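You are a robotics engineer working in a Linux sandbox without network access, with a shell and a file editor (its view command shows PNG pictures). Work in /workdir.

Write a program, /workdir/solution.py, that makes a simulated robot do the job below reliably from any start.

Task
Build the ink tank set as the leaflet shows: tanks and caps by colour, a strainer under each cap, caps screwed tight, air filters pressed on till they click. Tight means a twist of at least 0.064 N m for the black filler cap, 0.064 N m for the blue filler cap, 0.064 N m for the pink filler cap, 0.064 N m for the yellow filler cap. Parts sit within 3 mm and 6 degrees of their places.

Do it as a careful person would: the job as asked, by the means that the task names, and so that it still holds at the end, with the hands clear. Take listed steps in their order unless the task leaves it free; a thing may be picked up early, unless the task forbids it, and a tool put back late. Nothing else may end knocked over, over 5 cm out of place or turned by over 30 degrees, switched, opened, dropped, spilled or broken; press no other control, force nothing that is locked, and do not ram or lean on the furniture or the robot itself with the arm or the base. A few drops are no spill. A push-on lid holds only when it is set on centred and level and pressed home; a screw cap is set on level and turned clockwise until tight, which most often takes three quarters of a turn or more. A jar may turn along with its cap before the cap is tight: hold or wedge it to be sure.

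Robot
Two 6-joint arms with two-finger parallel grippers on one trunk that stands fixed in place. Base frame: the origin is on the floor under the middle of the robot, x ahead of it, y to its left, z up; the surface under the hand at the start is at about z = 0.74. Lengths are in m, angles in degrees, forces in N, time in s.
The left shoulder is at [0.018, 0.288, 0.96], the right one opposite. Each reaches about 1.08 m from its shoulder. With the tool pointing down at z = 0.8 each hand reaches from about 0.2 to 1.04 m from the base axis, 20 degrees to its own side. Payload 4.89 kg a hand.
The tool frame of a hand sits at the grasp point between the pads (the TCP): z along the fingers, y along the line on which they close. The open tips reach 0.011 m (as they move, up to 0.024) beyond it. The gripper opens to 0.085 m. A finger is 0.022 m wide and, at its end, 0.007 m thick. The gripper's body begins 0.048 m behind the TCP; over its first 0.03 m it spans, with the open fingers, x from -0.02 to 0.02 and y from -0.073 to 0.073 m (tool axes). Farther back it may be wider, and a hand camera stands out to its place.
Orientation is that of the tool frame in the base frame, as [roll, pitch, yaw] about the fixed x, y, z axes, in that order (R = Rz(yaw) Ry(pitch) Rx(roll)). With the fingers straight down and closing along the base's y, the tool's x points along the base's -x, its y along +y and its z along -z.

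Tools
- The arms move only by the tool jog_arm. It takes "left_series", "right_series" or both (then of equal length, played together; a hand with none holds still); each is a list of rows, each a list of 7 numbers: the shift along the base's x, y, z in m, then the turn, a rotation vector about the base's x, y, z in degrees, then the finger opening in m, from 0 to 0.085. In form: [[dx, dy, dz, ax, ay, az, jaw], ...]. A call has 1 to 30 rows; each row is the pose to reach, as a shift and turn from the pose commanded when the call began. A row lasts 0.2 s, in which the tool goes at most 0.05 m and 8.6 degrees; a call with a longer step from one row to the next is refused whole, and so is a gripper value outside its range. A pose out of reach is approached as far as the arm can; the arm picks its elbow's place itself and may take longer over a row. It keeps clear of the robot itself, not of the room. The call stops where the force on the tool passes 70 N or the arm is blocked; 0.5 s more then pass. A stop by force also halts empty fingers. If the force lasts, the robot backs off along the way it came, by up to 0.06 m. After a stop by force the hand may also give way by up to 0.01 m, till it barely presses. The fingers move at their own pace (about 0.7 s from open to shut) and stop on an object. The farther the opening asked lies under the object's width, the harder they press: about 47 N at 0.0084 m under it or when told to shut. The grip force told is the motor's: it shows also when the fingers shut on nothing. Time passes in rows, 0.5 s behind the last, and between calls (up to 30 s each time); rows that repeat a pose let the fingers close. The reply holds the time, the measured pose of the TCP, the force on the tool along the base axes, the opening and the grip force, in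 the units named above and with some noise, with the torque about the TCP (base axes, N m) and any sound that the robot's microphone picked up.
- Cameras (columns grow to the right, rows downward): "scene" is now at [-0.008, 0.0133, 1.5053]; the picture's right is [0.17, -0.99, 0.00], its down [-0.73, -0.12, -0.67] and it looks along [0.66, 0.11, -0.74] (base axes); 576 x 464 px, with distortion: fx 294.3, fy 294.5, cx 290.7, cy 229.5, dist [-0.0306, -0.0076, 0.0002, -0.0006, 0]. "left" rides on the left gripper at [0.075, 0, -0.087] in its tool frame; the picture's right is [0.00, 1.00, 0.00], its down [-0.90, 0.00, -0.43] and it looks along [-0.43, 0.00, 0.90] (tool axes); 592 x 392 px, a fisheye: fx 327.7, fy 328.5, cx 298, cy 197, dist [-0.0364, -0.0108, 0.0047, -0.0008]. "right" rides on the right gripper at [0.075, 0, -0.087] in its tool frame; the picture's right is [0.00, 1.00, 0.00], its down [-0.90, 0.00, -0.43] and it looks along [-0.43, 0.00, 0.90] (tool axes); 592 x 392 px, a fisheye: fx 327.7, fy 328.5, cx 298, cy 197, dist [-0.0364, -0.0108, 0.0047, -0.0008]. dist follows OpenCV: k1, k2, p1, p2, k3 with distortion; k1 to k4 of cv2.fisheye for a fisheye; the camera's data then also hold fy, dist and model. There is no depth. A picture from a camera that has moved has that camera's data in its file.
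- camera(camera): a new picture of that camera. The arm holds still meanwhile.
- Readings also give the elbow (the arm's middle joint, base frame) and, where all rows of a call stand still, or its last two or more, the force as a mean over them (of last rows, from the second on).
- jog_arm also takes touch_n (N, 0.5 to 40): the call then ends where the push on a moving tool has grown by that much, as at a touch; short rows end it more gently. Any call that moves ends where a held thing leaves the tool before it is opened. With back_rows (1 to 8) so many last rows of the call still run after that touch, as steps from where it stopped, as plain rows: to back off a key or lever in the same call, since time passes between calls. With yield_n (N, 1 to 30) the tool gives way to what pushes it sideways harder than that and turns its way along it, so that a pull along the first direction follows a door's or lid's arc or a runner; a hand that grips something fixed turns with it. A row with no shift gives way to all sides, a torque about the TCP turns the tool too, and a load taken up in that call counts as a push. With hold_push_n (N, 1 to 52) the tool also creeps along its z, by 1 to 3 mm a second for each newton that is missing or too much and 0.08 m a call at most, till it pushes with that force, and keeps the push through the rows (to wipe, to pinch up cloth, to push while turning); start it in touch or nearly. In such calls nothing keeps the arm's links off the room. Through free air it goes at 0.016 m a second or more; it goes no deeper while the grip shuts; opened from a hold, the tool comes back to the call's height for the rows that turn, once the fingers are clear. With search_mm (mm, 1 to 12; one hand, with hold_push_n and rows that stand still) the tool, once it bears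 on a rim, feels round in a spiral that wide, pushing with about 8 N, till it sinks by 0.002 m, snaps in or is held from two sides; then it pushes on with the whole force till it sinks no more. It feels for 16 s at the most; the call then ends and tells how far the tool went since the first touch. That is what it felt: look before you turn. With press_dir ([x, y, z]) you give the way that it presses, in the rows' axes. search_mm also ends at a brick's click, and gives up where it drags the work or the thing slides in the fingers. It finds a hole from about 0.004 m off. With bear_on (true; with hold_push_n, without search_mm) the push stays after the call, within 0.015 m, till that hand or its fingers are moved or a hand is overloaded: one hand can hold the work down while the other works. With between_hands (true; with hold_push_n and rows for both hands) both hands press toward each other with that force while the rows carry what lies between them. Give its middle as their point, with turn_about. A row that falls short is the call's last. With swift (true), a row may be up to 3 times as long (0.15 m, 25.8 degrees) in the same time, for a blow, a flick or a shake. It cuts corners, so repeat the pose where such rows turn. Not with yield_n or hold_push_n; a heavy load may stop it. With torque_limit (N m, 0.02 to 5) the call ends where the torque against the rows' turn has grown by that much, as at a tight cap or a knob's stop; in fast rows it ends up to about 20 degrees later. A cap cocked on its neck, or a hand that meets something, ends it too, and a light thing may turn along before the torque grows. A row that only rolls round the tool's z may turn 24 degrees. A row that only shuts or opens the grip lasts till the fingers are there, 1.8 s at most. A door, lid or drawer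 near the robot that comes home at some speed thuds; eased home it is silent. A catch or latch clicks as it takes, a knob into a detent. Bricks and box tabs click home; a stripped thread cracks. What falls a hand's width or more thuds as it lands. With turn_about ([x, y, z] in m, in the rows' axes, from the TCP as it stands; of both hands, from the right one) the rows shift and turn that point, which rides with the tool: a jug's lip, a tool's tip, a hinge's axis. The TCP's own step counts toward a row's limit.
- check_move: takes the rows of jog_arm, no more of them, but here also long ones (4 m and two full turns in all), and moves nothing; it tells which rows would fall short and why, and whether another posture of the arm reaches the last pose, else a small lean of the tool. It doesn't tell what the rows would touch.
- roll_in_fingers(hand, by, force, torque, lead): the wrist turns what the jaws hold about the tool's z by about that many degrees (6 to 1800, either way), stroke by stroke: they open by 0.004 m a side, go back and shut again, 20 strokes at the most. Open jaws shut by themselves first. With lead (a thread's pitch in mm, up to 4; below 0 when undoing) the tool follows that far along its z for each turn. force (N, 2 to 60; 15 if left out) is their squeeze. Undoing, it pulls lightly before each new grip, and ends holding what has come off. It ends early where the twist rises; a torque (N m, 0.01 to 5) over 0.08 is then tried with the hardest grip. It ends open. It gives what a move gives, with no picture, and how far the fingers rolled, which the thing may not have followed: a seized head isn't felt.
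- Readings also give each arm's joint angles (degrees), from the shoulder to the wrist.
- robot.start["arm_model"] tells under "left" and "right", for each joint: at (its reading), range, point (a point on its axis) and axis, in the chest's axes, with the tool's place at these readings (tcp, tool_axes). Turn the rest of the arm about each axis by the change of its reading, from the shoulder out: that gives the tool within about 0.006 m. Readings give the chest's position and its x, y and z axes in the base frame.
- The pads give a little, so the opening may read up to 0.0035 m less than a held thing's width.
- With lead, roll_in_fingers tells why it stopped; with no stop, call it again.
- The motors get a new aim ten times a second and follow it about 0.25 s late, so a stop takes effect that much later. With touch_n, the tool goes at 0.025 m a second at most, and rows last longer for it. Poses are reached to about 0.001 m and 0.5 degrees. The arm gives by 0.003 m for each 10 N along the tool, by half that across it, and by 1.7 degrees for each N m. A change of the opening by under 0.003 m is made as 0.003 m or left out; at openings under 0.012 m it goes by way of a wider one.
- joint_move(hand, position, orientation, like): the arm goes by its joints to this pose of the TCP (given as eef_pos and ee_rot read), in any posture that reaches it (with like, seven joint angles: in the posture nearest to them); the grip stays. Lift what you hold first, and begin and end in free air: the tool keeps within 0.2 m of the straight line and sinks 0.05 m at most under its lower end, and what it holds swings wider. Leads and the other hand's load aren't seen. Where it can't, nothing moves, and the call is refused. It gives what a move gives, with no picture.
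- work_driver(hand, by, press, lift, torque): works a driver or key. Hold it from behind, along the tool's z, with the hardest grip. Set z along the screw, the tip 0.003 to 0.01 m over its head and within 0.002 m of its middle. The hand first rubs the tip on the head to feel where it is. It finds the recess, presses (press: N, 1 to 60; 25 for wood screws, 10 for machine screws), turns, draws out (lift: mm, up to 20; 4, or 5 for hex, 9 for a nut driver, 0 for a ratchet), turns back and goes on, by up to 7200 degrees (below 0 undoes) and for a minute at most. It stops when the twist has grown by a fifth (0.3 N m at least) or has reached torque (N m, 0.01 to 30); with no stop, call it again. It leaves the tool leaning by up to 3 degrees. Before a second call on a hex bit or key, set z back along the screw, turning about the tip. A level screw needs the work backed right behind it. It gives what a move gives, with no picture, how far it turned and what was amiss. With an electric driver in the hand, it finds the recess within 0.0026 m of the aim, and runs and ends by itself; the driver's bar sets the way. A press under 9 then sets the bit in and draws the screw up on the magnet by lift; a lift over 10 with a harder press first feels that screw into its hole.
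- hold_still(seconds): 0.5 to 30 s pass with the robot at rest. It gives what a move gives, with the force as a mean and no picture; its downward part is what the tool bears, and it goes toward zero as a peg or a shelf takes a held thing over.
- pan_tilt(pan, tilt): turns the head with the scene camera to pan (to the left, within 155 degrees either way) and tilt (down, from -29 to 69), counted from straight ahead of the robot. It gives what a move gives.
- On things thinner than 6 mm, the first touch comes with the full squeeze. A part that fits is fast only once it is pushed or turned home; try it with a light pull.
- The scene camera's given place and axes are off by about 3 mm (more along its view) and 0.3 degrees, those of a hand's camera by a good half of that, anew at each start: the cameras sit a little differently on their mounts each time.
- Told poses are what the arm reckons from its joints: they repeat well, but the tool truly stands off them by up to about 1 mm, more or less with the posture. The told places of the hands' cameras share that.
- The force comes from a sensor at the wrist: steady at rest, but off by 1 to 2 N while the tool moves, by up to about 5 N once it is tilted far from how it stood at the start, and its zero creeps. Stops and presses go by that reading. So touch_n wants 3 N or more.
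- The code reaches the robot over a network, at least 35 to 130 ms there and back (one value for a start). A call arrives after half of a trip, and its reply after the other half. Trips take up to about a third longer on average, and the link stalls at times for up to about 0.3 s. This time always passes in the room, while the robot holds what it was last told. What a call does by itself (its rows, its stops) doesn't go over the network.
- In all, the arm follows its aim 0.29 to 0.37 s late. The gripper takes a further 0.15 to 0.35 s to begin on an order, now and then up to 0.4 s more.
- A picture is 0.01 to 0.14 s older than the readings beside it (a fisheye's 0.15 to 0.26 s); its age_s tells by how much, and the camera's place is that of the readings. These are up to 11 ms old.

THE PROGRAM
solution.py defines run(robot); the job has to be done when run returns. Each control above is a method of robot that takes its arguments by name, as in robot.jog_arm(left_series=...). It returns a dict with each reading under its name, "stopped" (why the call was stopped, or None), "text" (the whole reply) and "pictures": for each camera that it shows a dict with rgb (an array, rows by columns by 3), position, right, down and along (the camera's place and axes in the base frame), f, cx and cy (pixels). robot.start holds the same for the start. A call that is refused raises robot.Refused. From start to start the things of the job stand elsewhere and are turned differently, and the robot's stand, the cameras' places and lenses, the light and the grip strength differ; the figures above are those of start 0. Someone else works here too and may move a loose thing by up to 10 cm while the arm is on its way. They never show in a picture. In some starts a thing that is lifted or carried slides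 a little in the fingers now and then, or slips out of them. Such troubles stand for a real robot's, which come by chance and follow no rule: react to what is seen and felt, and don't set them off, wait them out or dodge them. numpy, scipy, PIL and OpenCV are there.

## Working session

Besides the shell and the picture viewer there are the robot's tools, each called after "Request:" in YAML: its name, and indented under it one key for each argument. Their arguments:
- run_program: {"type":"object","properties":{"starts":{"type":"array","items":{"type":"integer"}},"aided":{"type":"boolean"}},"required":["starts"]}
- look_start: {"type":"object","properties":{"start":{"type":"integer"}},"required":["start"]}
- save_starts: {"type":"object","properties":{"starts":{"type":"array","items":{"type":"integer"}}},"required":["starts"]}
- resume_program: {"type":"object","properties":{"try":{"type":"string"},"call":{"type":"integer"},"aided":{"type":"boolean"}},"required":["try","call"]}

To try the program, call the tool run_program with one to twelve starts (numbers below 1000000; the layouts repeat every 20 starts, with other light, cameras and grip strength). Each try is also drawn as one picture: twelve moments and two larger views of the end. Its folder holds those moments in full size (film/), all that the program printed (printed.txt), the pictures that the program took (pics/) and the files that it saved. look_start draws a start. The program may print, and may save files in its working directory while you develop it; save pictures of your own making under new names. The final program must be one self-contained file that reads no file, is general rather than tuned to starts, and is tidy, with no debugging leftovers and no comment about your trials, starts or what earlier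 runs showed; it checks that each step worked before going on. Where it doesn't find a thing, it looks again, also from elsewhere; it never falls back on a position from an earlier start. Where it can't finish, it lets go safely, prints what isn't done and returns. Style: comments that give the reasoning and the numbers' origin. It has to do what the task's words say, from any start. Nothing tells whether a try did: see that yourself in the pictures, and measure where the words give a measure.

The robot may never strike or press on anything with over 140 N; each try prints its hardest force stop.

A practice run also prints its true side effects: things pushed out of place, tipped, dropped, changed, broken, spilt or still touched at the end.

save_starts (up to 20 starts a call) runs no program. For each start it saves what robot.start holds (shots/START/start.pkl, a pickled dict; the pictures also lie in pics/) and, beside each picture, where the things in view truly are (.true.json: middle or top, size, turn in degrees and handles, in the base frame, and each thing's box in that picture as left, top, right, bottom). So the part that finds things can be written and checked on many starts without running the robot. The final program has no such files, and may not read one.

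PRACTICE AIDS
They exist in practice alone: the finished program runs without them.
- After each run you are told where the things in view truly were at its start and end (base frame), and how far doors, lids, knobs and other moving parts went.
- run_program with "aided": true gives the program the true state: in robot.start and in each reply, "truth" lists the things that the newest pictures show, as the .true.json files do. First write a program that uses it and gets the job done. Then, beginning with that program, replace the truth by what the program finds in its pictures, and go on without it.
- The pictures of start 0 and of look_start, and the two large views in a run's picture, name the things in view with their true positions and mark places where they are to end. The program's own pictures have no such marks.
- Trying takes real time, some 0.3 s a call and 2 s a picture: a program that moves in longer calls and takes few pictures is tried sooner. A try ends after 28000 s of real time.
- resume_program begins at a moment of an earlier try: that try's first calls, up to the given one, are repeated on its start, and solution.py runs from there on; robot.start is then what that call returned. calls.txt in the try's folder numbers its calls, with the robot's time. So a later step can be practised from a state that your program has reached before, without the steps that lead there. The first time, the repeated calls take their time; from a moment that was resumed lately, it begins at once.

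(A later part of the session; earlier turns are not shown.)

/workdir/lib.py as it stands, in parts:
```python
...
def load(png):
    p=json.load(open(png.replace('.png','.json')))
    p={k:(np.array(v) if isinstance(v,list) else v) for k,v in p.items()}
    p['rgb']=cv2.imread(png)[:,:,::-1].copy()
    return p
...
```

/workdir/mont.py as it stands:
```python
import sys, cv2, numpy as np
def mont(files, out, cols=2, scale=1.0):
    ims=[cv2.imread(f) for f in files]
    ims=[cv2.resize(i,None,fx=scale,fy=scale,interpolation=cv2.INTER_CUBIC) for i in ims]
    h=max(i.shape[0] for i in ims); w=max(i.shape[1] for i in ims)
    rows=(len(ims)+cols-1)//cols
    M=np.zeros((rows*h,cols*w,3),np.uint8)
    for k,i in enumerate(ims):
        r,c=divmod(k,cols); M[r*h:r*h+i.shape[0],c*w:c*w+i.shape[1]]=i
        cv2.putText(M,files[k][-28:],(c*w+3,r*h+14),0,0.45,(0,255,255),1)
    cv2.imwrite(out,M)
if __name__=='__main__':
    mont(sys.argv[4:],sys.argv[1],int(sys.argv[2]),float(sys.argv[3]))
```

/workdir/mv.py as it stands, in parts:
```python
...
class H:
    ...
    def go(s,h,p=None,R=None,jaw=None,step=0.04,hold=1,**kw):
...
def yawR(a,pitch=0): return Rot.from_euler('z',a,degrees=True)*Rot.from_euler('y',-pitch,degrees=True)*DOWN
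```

View /workdir/v/a.png

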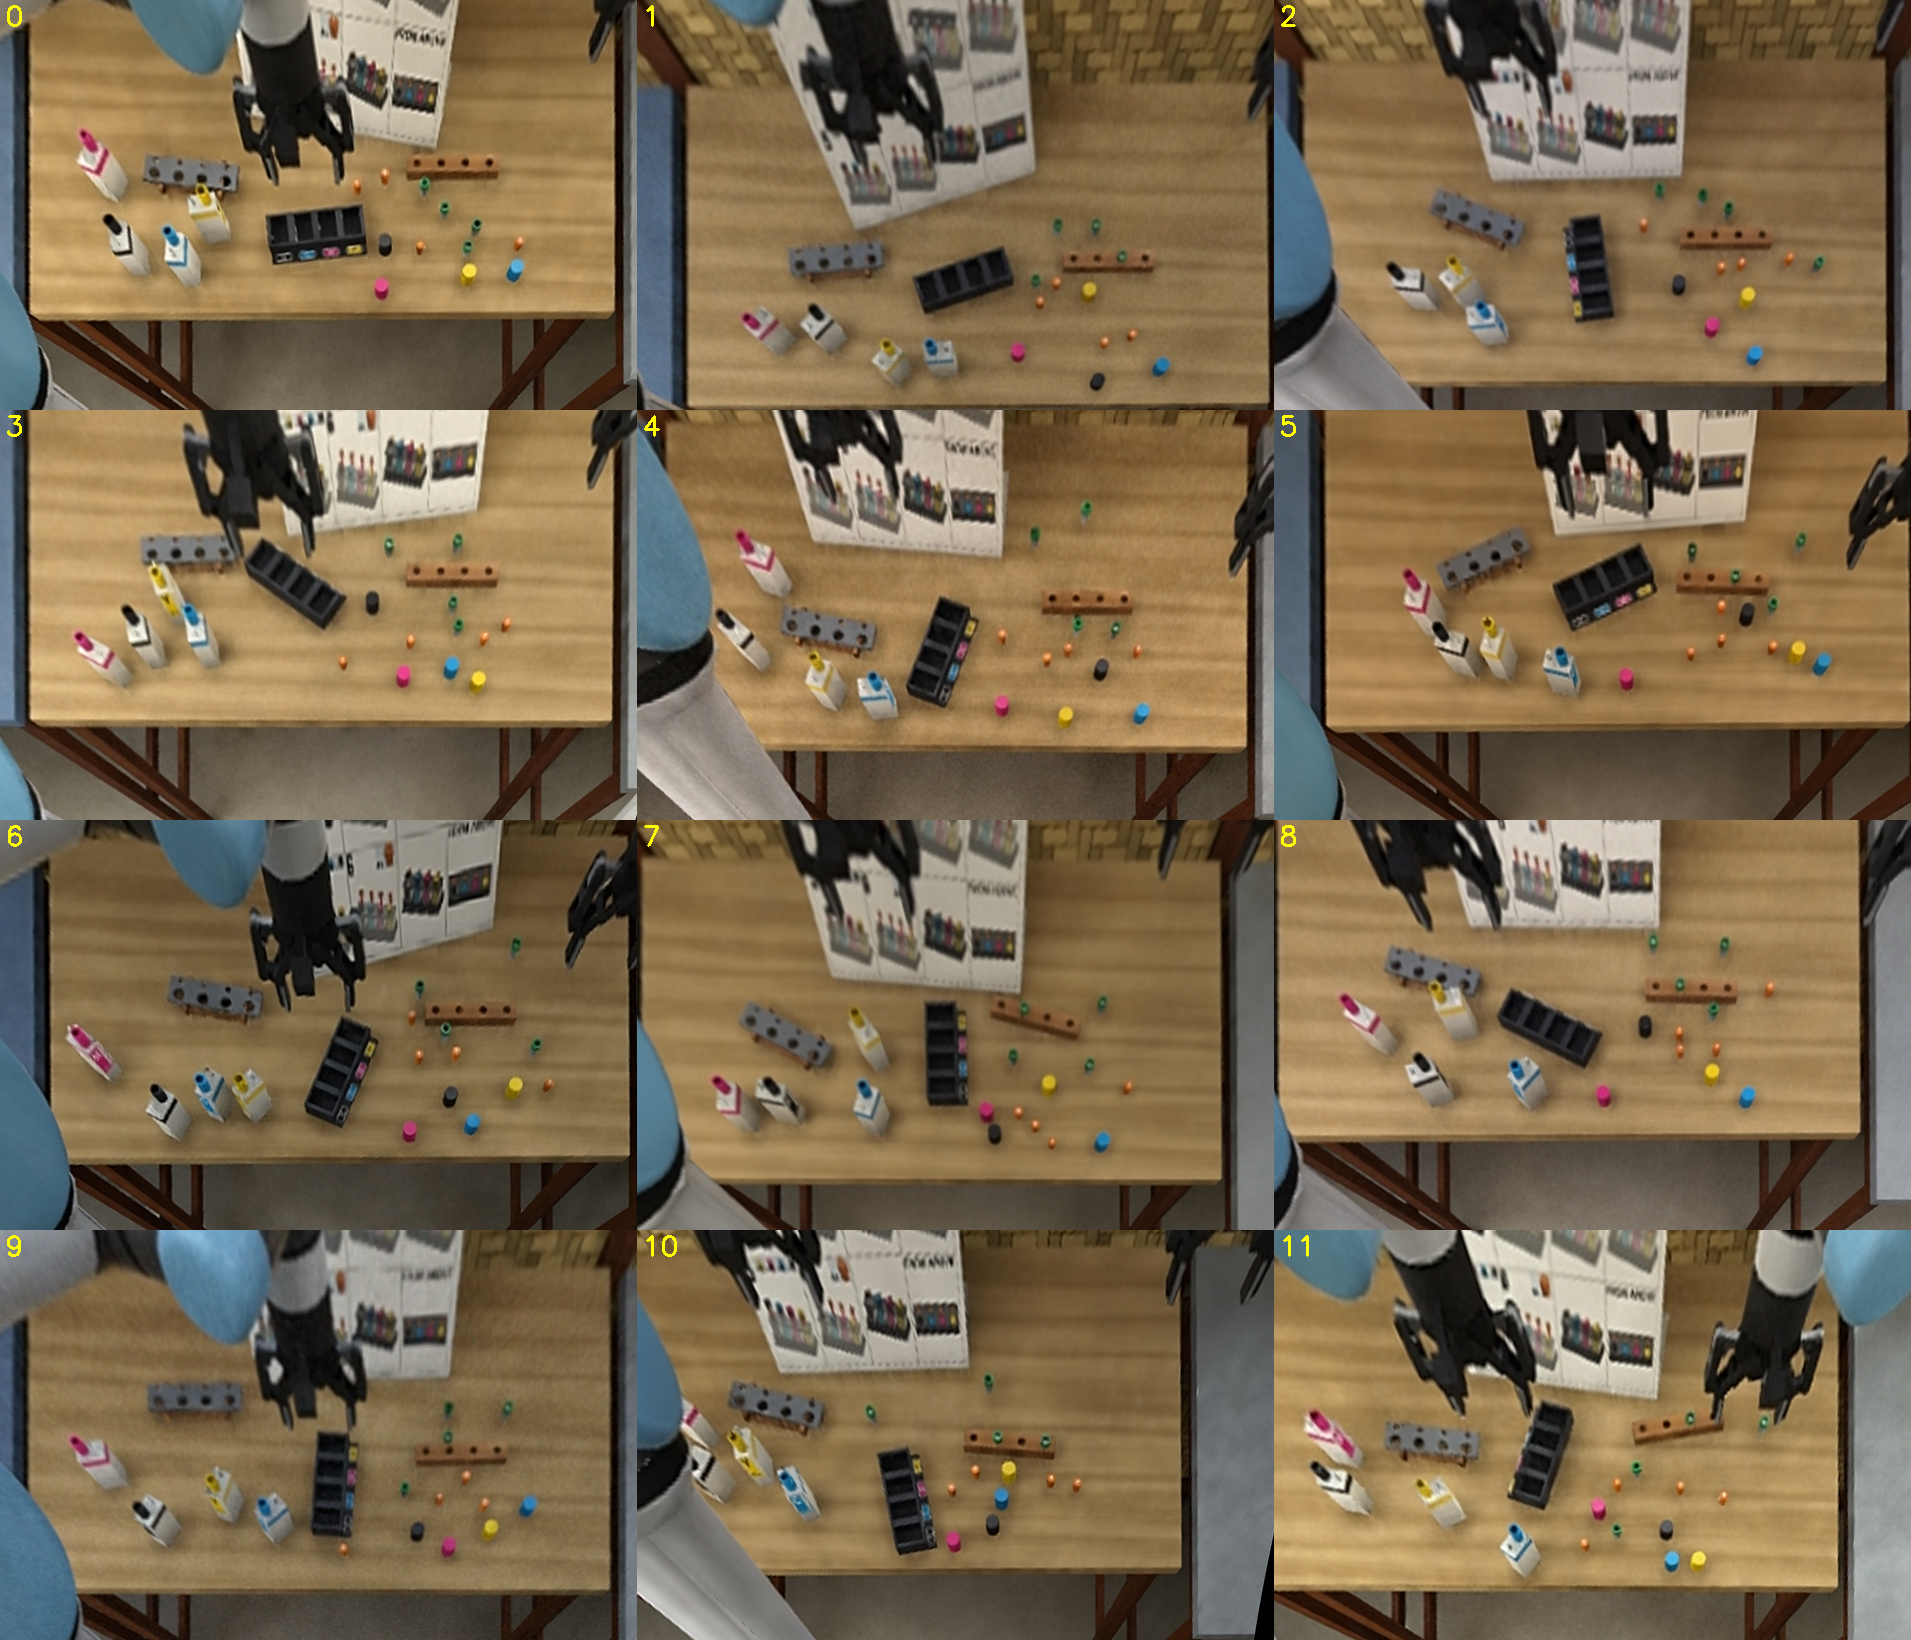

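View /workdir/v/b.png

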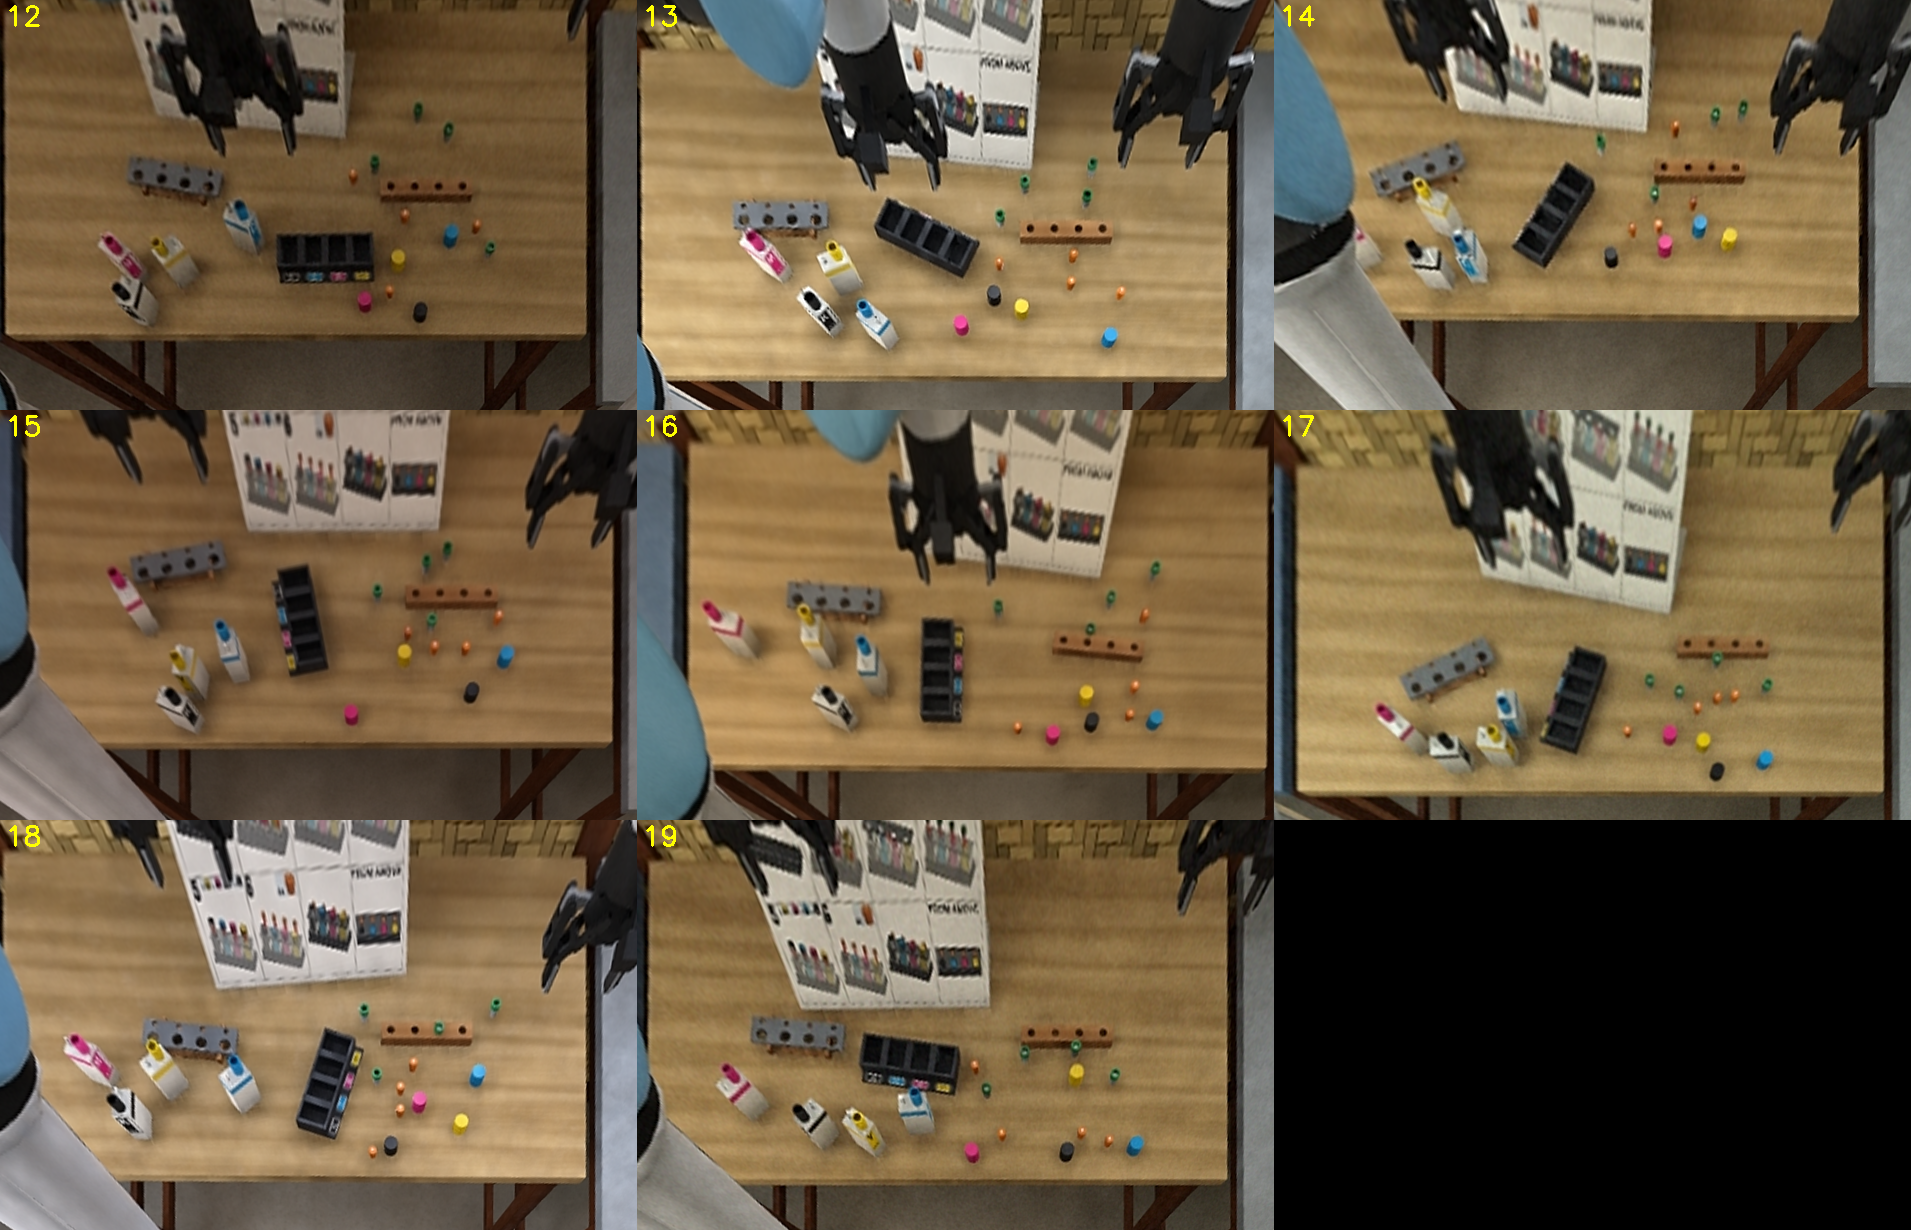

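```bash
cd /workdir; python3 - <<'E'
import json,pickle,numpy as np
L=np.array([0.06,0.42]);Rr=np.array([0.06,-0.42])
for s in range(20):
    T=json.load(open(f'shots/{s}/pics/000_scene.true.json'))['things']
    st=pickle.load(open(f'shots/{s}/start.pkl','rb'))
    h=[t for t in T if t['name']=='tank holder'][0]
    a=np.radians(h['yaw']); e=np.array([np.cos(a),np.sin(a)]); c=np.array(h['centre'][:2])
    B=[c+e*k for k in(-.075,-.025,.025,.075)]
    f=lambda P:' '.join('%d/%d'%(100*np.linalg.norm(np.array(p[:2])-L),100*np.linalg.norm(np.array(p[:2])-Rr)) for p in P)
    print(s,'bays',f(B),'| str',f([t['centre'] for t in T if 'strai' in t['name']]),'| cap',f([t['centre'] for t in T if 'cap' in t['name']]),'| fil',f([t['centre'] for t in T if 'filter' in t['name']]),'| tank',f([t['centre'] for t in T if 'ink tank' in t['name'] or 'plate' in t['name']]), st['chest position'], st['left_eef_pos'], st['right_eef_pos'], st['left_ee_rot'][2],st['head pan, tilt'], set(t['foot_top_z'][0] for t in T), set(t['tilt'] for t in T))
E
cat mv.py > solution.py; cat >> solution.py <<'E'
def run(robot):
    m=H(robot)
    T={t['name']:t for t in robot.start['truth']}
    def view(h,c,yaw,z,back=0.02,pitch=0):
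        R=yawR(yaw,pitch)
        p=np.array([c[0],c[1],z])-R.apply([back,0,0])
        m.go(h,p,R,hold=2); robot.camera(camera=h)
    c=T['tank holder']['centre']
    for yaw in (6,96,-84,-150):
        if yaw==-84: m.go('left',R=yawR(6))
        view('left',c,yaw,0.87)
    m.go('left',R=yawR(-60)); m.go('left',[c[0],c[1],0.92],yawR(6))
    c=T['yellow ink tank']['centre']
    for yaw in (101,11,-79,-160):
        view('left',c,yaw,0.875,0.01)
    c=T['tank cover plate']['centre']
    for yaw in (-97,-7,83):
        view('left',c,yaw,0.87)
    m.go('left',[0.6,0.5,1.0],yawR(0))
    for yaw in (0,90,0,-90):
        view('right',[0.68,-0.12],yaw,0.80,0.02)
    view('right',[0.66,-0.16],0,0.80,0.05,35)
    view('right',[0.60,-0.03],0,0.80,0.05,35)
E
```

```text
0 bays 63/89 66/85 68/82 71/80 | str 87/79 86/73 87/67 83/63 | cap 72/73 88/56 64/66 | fil 80/87 85/86 76/68 | tank 58/112 54/101 75/125 63/101 75/113 [0.0001, 0.0, 0.9601] [0.5465, 0.1248, 0.9998] [0.6531, -0.314, 1.0515] 179.8 [9.6, 47.7] {0.74, 0.752} {0}
1 bays 66/73 62/75 58/77 55/80 | str 68/65 81/72 85/60 86/69 | cap 65/39 79/35 54/56 | fil 71/62 66/61 71/45 | tank 40/93 41/68 41/103 35/76 57/100 [-0.0, 0.0001, 0.96] [0.5317, 0.178, 1.0337] [0.6037, -0.3642, 1.0285] 180.0 [12.3, 54.7] {0.74, 0.741, 0.752} {0}
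2 bays 66/85 62/81 58/78 54/74 | str 82/83 86/77 87/72 94/56 | cap 68/64 71/42 67/52 | fil 75/79 77/62 81/61 | tank 49/106 41/89 47/118 49/97 66/105 [-0.0001, -0.0002, 0.9601] [0.6282, 0.2214, 1.0152] [0.6141, -0.3023, 1.091] 180.0 [17.6, 52.1] {0.74, 0.752} {0}
3 bays 76/90 77/95 79/99 81/104 | str 92/92 89/75 86/70 100/87 | cap 80/83 79/63 70/66 | fil 66/77 78/72 89/66 | tank 60/110 60/101 58/115 69/112 82/118 [-0.0, -0.0002, 0.96] [0.537, 0.1602, 1.0543] [0.6922, -0.3377, 1.0069] 179.9 [16.5, 46.0] {0.74, 0.752} {0}
4 bays 57/82 62/83 67/85 72/88 | str 96/94 89/68 85/72 106/95 | cap 81/62 82/49 61/67 | fil 74/79 75/69 80/69 | tank 62/117 49/87 76/122 51/98 65/107 [0.0001, 0.0001, 0.96] [0.688, 0.2467, 0.9977] [0.5366, -0.3304, 1.0371] -180.0 [11.4, 48.5] {0.74, 0.752} {0}
5 bays 74/93 78/92 82/91 85/90 | str 95/89 96/72 95/80 110/84 | cap 91/72 96/58 64/73 | fil 77/70 83/69 89/76 | tank 58/103 57/82 68/114 59/96 81/114 [0.0, 0.0001, 0.9601] [0.5562, 0.0681, 1.0853] [0.5922, -0.3291, 0.9927] 180.0 [4.8, 45.4] {0.74, 0.741, 0.752} {0}
6 bays 59/75 64/76 69/79 74/81 | str 91/84 87/73 98/64 111/86 | cap 77/60 77/52 65/58 | fil 79/71 85/79 85/68 | tank 48/100 52/93 63/120 53/87 75/109 [-0.0001, 0.0001, 0.9599] [0.5502, 0.1058, 0.9924] [0.6008, -0.3178, 1.0048] 179.9 [10.8, 49.2] {0.74, 0.752} {0}
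7 bays 60/80 65/83 69/87 74/91 | str 73/75 83/82 82/65 94/77 | cap 57/65 73/49 60/70 | fil 64/65 65/61 65/55 | tank 50/105 49/88 52/113 63/97 67/115 [0.0001, 0.0, 0.96] [0.6012, 0.2049, 1.0545] [0.6093, -0.2127, 1.0917] 179.9 [15.2, 50.1] {0.74, 0.741, 0.752} {0}
8 bays 69/87 70/92 71/97 73/102 | str 95/96 89/85 89/77 102/89 | cap 78/81 80/57 61/75 | fil 81/76 78/73 83/69 | tank 54/105 55/88 68/122 68/109 81/121 [-0.0, -0.0002, 0.96] [0.5988, 0.2687, 1.0515] [0.5704, -0.3085, 1.077] 179.8 [11.9, 45.1] {0.74, 0.741, 0.752} {0}
9 bays 58/73 63/77 67/80 72/84 | str 73/68 87/73 92/79 100/75 | cap 68/59 90/54 71/52 | fil 54/67 76/63 84/64 | tank 48/102 52/81 62/118 54/93 77/114 [-0.0001, -0.0001, 0.9599] [0.5506, 0.1055, 0.9842] [0.6423, -0.3784, 1.0914] -180.0 [5.1, 39.0] {0.74, 0.752} {0, 4}
10 bays 50/81 55/85 59/88 63/92 | str 74/105 77/83 87/94 81/76 | cap 60/69 66/72 53/73 | fil 63/81 69/80 76/69 | tank 63/123 54/105 76/132 64/117 77/122 [-0.0001, -0.0, 0.9601] [0.6924, 0.3535, 1.0178] [0.6038, -0.2161, 1.0842] 179.9 [22.4, 43.2] {0.74, 0.741, 0.752} {0}
11 bays 73/96 68/94 63/92 58/90 | str 70/76 57/69 86/79 95/73 | cap 64/62 60/56 59/75 | fil 51/73 66/77 73/68 | tank 59/121 42/82 69/128 51/101 67/113 [0.0001, 0.0, 0.96] [0.5067, 0.2395, 1.0302] [0.5455, -0.1285, 0.9835] -180.0 [16.4, 51.1] {0.74, 0.741, 0.752} {0}
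12 bays 60/84 62/80 64/77 67/73 | str 86/88 101/94 100/88 87/61 | cap 66/56 83/67 60/66 | fil 82/89 65/64 80/76 | tank 46/104 62/94 55/111 53/101 74/115 [-0.0001, 0.0001, 0.96] [0.5306, 0.1796, 1.0503] [0.6807, -0.2899, 1.054] 179.9 [14.8, 49.7] {0.74, 0.752} {0}
13 bays 63/80 64/85 64/90 65/94 | str 74/79 83/83 94/80 88/74 | cap 59/68 71/45 50/69 | fil 66/72 77/64 72/59 | tank 42/95 41/83 55/110 51/95 65/115 [-0.0, 0.0001, 0.9599] [0.5285, 0.1866, 0.9995] [0.5322, -0.1757, 1.0265] -180.0 [15.7, 50.6] {0.74, 0.752} {0}
14 bays 76/95 71/94 66/92 62/91 | str 87/98 82/83 103/93 108/92 | cap 65/77 82/72 74/72 | fil 73/79 77/77 97/94 | tank 53/104 55/98 62/120 64/109 77/121 [0.0, -0.0001, 0.9599] [0.7001, 0.2973, 0.9832] [0.5591, -0.2029, 1.0382] -180.0 [22.4, 40.7] {0.74, 0.752} {0}
15 bays 76/96 72/92 67/88 63/83 | str 82/84 93/85 98/86 83/73 | cap 78/56 89/60 57/67 | fil 79/74 80/68 84/65 | tank 45/97 57/93 68/116 53/99 79/118 [-0.0001, 0.0, 0.96] [0.6665, 0.3083, 1.0305] [0.5949, -0.2499, 1.0127] 180.0 [11.5, 46.9] {0.74, 0.752} {0}
16 bays 54/77 58/80 63/83 67/87 | str 78/84 86/70 94/75 105/79 | cap 72/52 84/47 64/55 | fil 59/61 80/50 85/55 | tank 45/93 55/91 64/120 60/104 71/110 [-0.0001, -0.0, 0.9601] [0.5515, 0.1023, 1.0078] [0.5681, -0.3604, 1.0818] -180.0 [13.9, 50.6] {0.74, 0.752} {0, 4}
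17 bays 62/81 57/79 52/77 47/76 | str 67/69 69/63 80/65 84/56 | cap 64/45 74/41 61/58 | fil 55/65 74/58 70/59 | tank 36/92 46/85 43/104 38/84 56/104 [-0.0, 0.0001, 0.9601] [0.5287, 0.1857, 1.0424] [0.626, -0.2963, 1.0057] -180.0 [18.5, 54.7] {0.74, 0.752} {0}
18 bays 55/74 60/76 65/78 70/80 | str 69/71 80/84 85/73 97/74 | cap 60/58 84/61 71/62 | fil 56/60 76/69 67/63 | tank 48/106 53/89 60/118 55/104 65/106 [-0.0, 0.0001, 0.9599] [0.653, 0.2677, 1.0435] [0.5648, -0.2809, 0.9982] -179.9 [13.7, 50.8] {0.74, 0.741, 0.752} {0}
19 bays 62/96 62/92 63/88 64/84 | str 63/74 75/75 82/70 84/61 | cap 65/52 78/46 51/67 | fil 67/80 58/65 70/54 | tank 45/97 51/80 54/114 44/87 67/114 [-0.0, -0.0001, 0.9601] [0.6292, 0.3089, 1.0601] [0.6518, -0.2613, 1.0216] -180.0 [15.5, 52.1] {0.74, 0.752} {0}
```

Request:
run_program:
  starts: [0]
  aided: true

```text
start 0: the program ran to its end; ended at 71 s after 38 calls; force stops 0; side effects: none; picture: runs/003_start0/film.png
truly, at the start (base frame, m): tank holder middle [0.678, 0.155, 0.754], turned -84.0 degrees; black ink tank middle [0.63, 0.548, 0.786], turned 97.0 degrees; ink strainer middle [0.781, -0.078, 0.752], turned 9.0 degrees; blue ink tank middle [0.606, 0.433, 0.786], turned 88.0 degrees; ink strainer middle [0.73, -0.121, 0.752], turned 31.0 degrees; pink ink tank middle [0.796, 0.602, 0.786], turned 67.0 degrees; ink strainer middle [0.692, -0.19, 0.752], turned 135.0 degrees; yellow ink tank middle [0.694, 0.378, 0.786], turned 11.0 degrees; ink strainer middle [0.646, -0.17, 0.752], turned -168.0 degrees; tank cover plate middle [0.814, 0.429, 0.754], turned -97.0 degrees; black filler cap middle [0.658, 0.007, 0.752], turned 28.0 degrees; air filter middle [0.787, 0.068, 0.75], turned -91.0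 degrees; blue filler cap middle [0.601, -0.275, 0.752], turned -45.0 degrees; air filter middle [0.809, 0.007, 0.75], turned 83.0 degrees; pink filler cap middle [0.562, 0.015, 0.752], turned -165.0 degrees; air filter middle [0.653, -0.07, 0.75], turned 175.0 degrees
truly, at the end (base frame, m): tank holder middle [0.678, 0.155, 0.754], turned -84.0 degrees; black ink tank middle [0.63, 0.548, 0.786], turned 97.0 degrees; ink strainer middle [0.781, -0.078, 0.752], turned 9.0 degrees; blue ink tank middle [0.606, 0.433, 0.786], turned 88.0 degrees; ink strainer middle [0.73, -0.121, 0.752], turned 31.0 degrees; pink ink tank middle [0.796, 0.602, 0.786], turned 67.0 degrees; ink strainer middle [0.692, -0.19, 0.752], turned 135.0 degrees; yellow ink tank middle [0.694, 0.378, 0.786], turned 11.0 degrees; ink strainer middle [0.646, -0.17, 0.752], turned -168.0 degrees; tank cover plate middle [0.814, 0.429, 0.754], turned -97.0 degrees; black filler cap middle [0.658, 0.007, 0.752], turned 28.0 degrees; air filter middle [0.787, 0.068, 0.75], turned -91.0 degrees; blue filler cap middle [0.601, -0.275, 0.752], turned -45.0 degrees; air filter middle [0.809, 0.007, 0.75], turned 83.0 degrees; pink filler cap middle [0.562, 0.015, 0.752], turned -165.0 degrees; air filter middle [0.653, -0.07, 0.75], turned 175.0 degrees
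```

```bash
cd /workdir; ls runs/003_start0/pics/*.png | xargs -n1 basename | tr '\n' ' '; python3 mont.py v/a.png 2 1.6 $(ls runs/003_start0/pics/*left.png | sed -n 2,5p);  python3 mont.py v/b.png 2 1.6 $(ls runs/003_start0/pics/*left.png | sed -n 6,9p); python3 mont.py v/c.png 2 1.6 $(ls runs/003_start0/pics/*left.png | sed -n 10,12p) $(ls runs/003_start0/pics/*right.png | sed -n 2p);python3 mont.py v/d.png 2 1.6 $(ls runs/003_start0/pics/*right.png | tail -4)
```

```text
000_left.png 000_right.png 000_scene.png 002_left.png 005_left.png 009_left.png 011_left.png 017_left.png 019_left.png 022_left.png 024_left.png 027_left.png 029_left.png 032_left.png 036_right.png 038_right.png 041_right.png 043_right.png 046_right.png 048_right.png 
```

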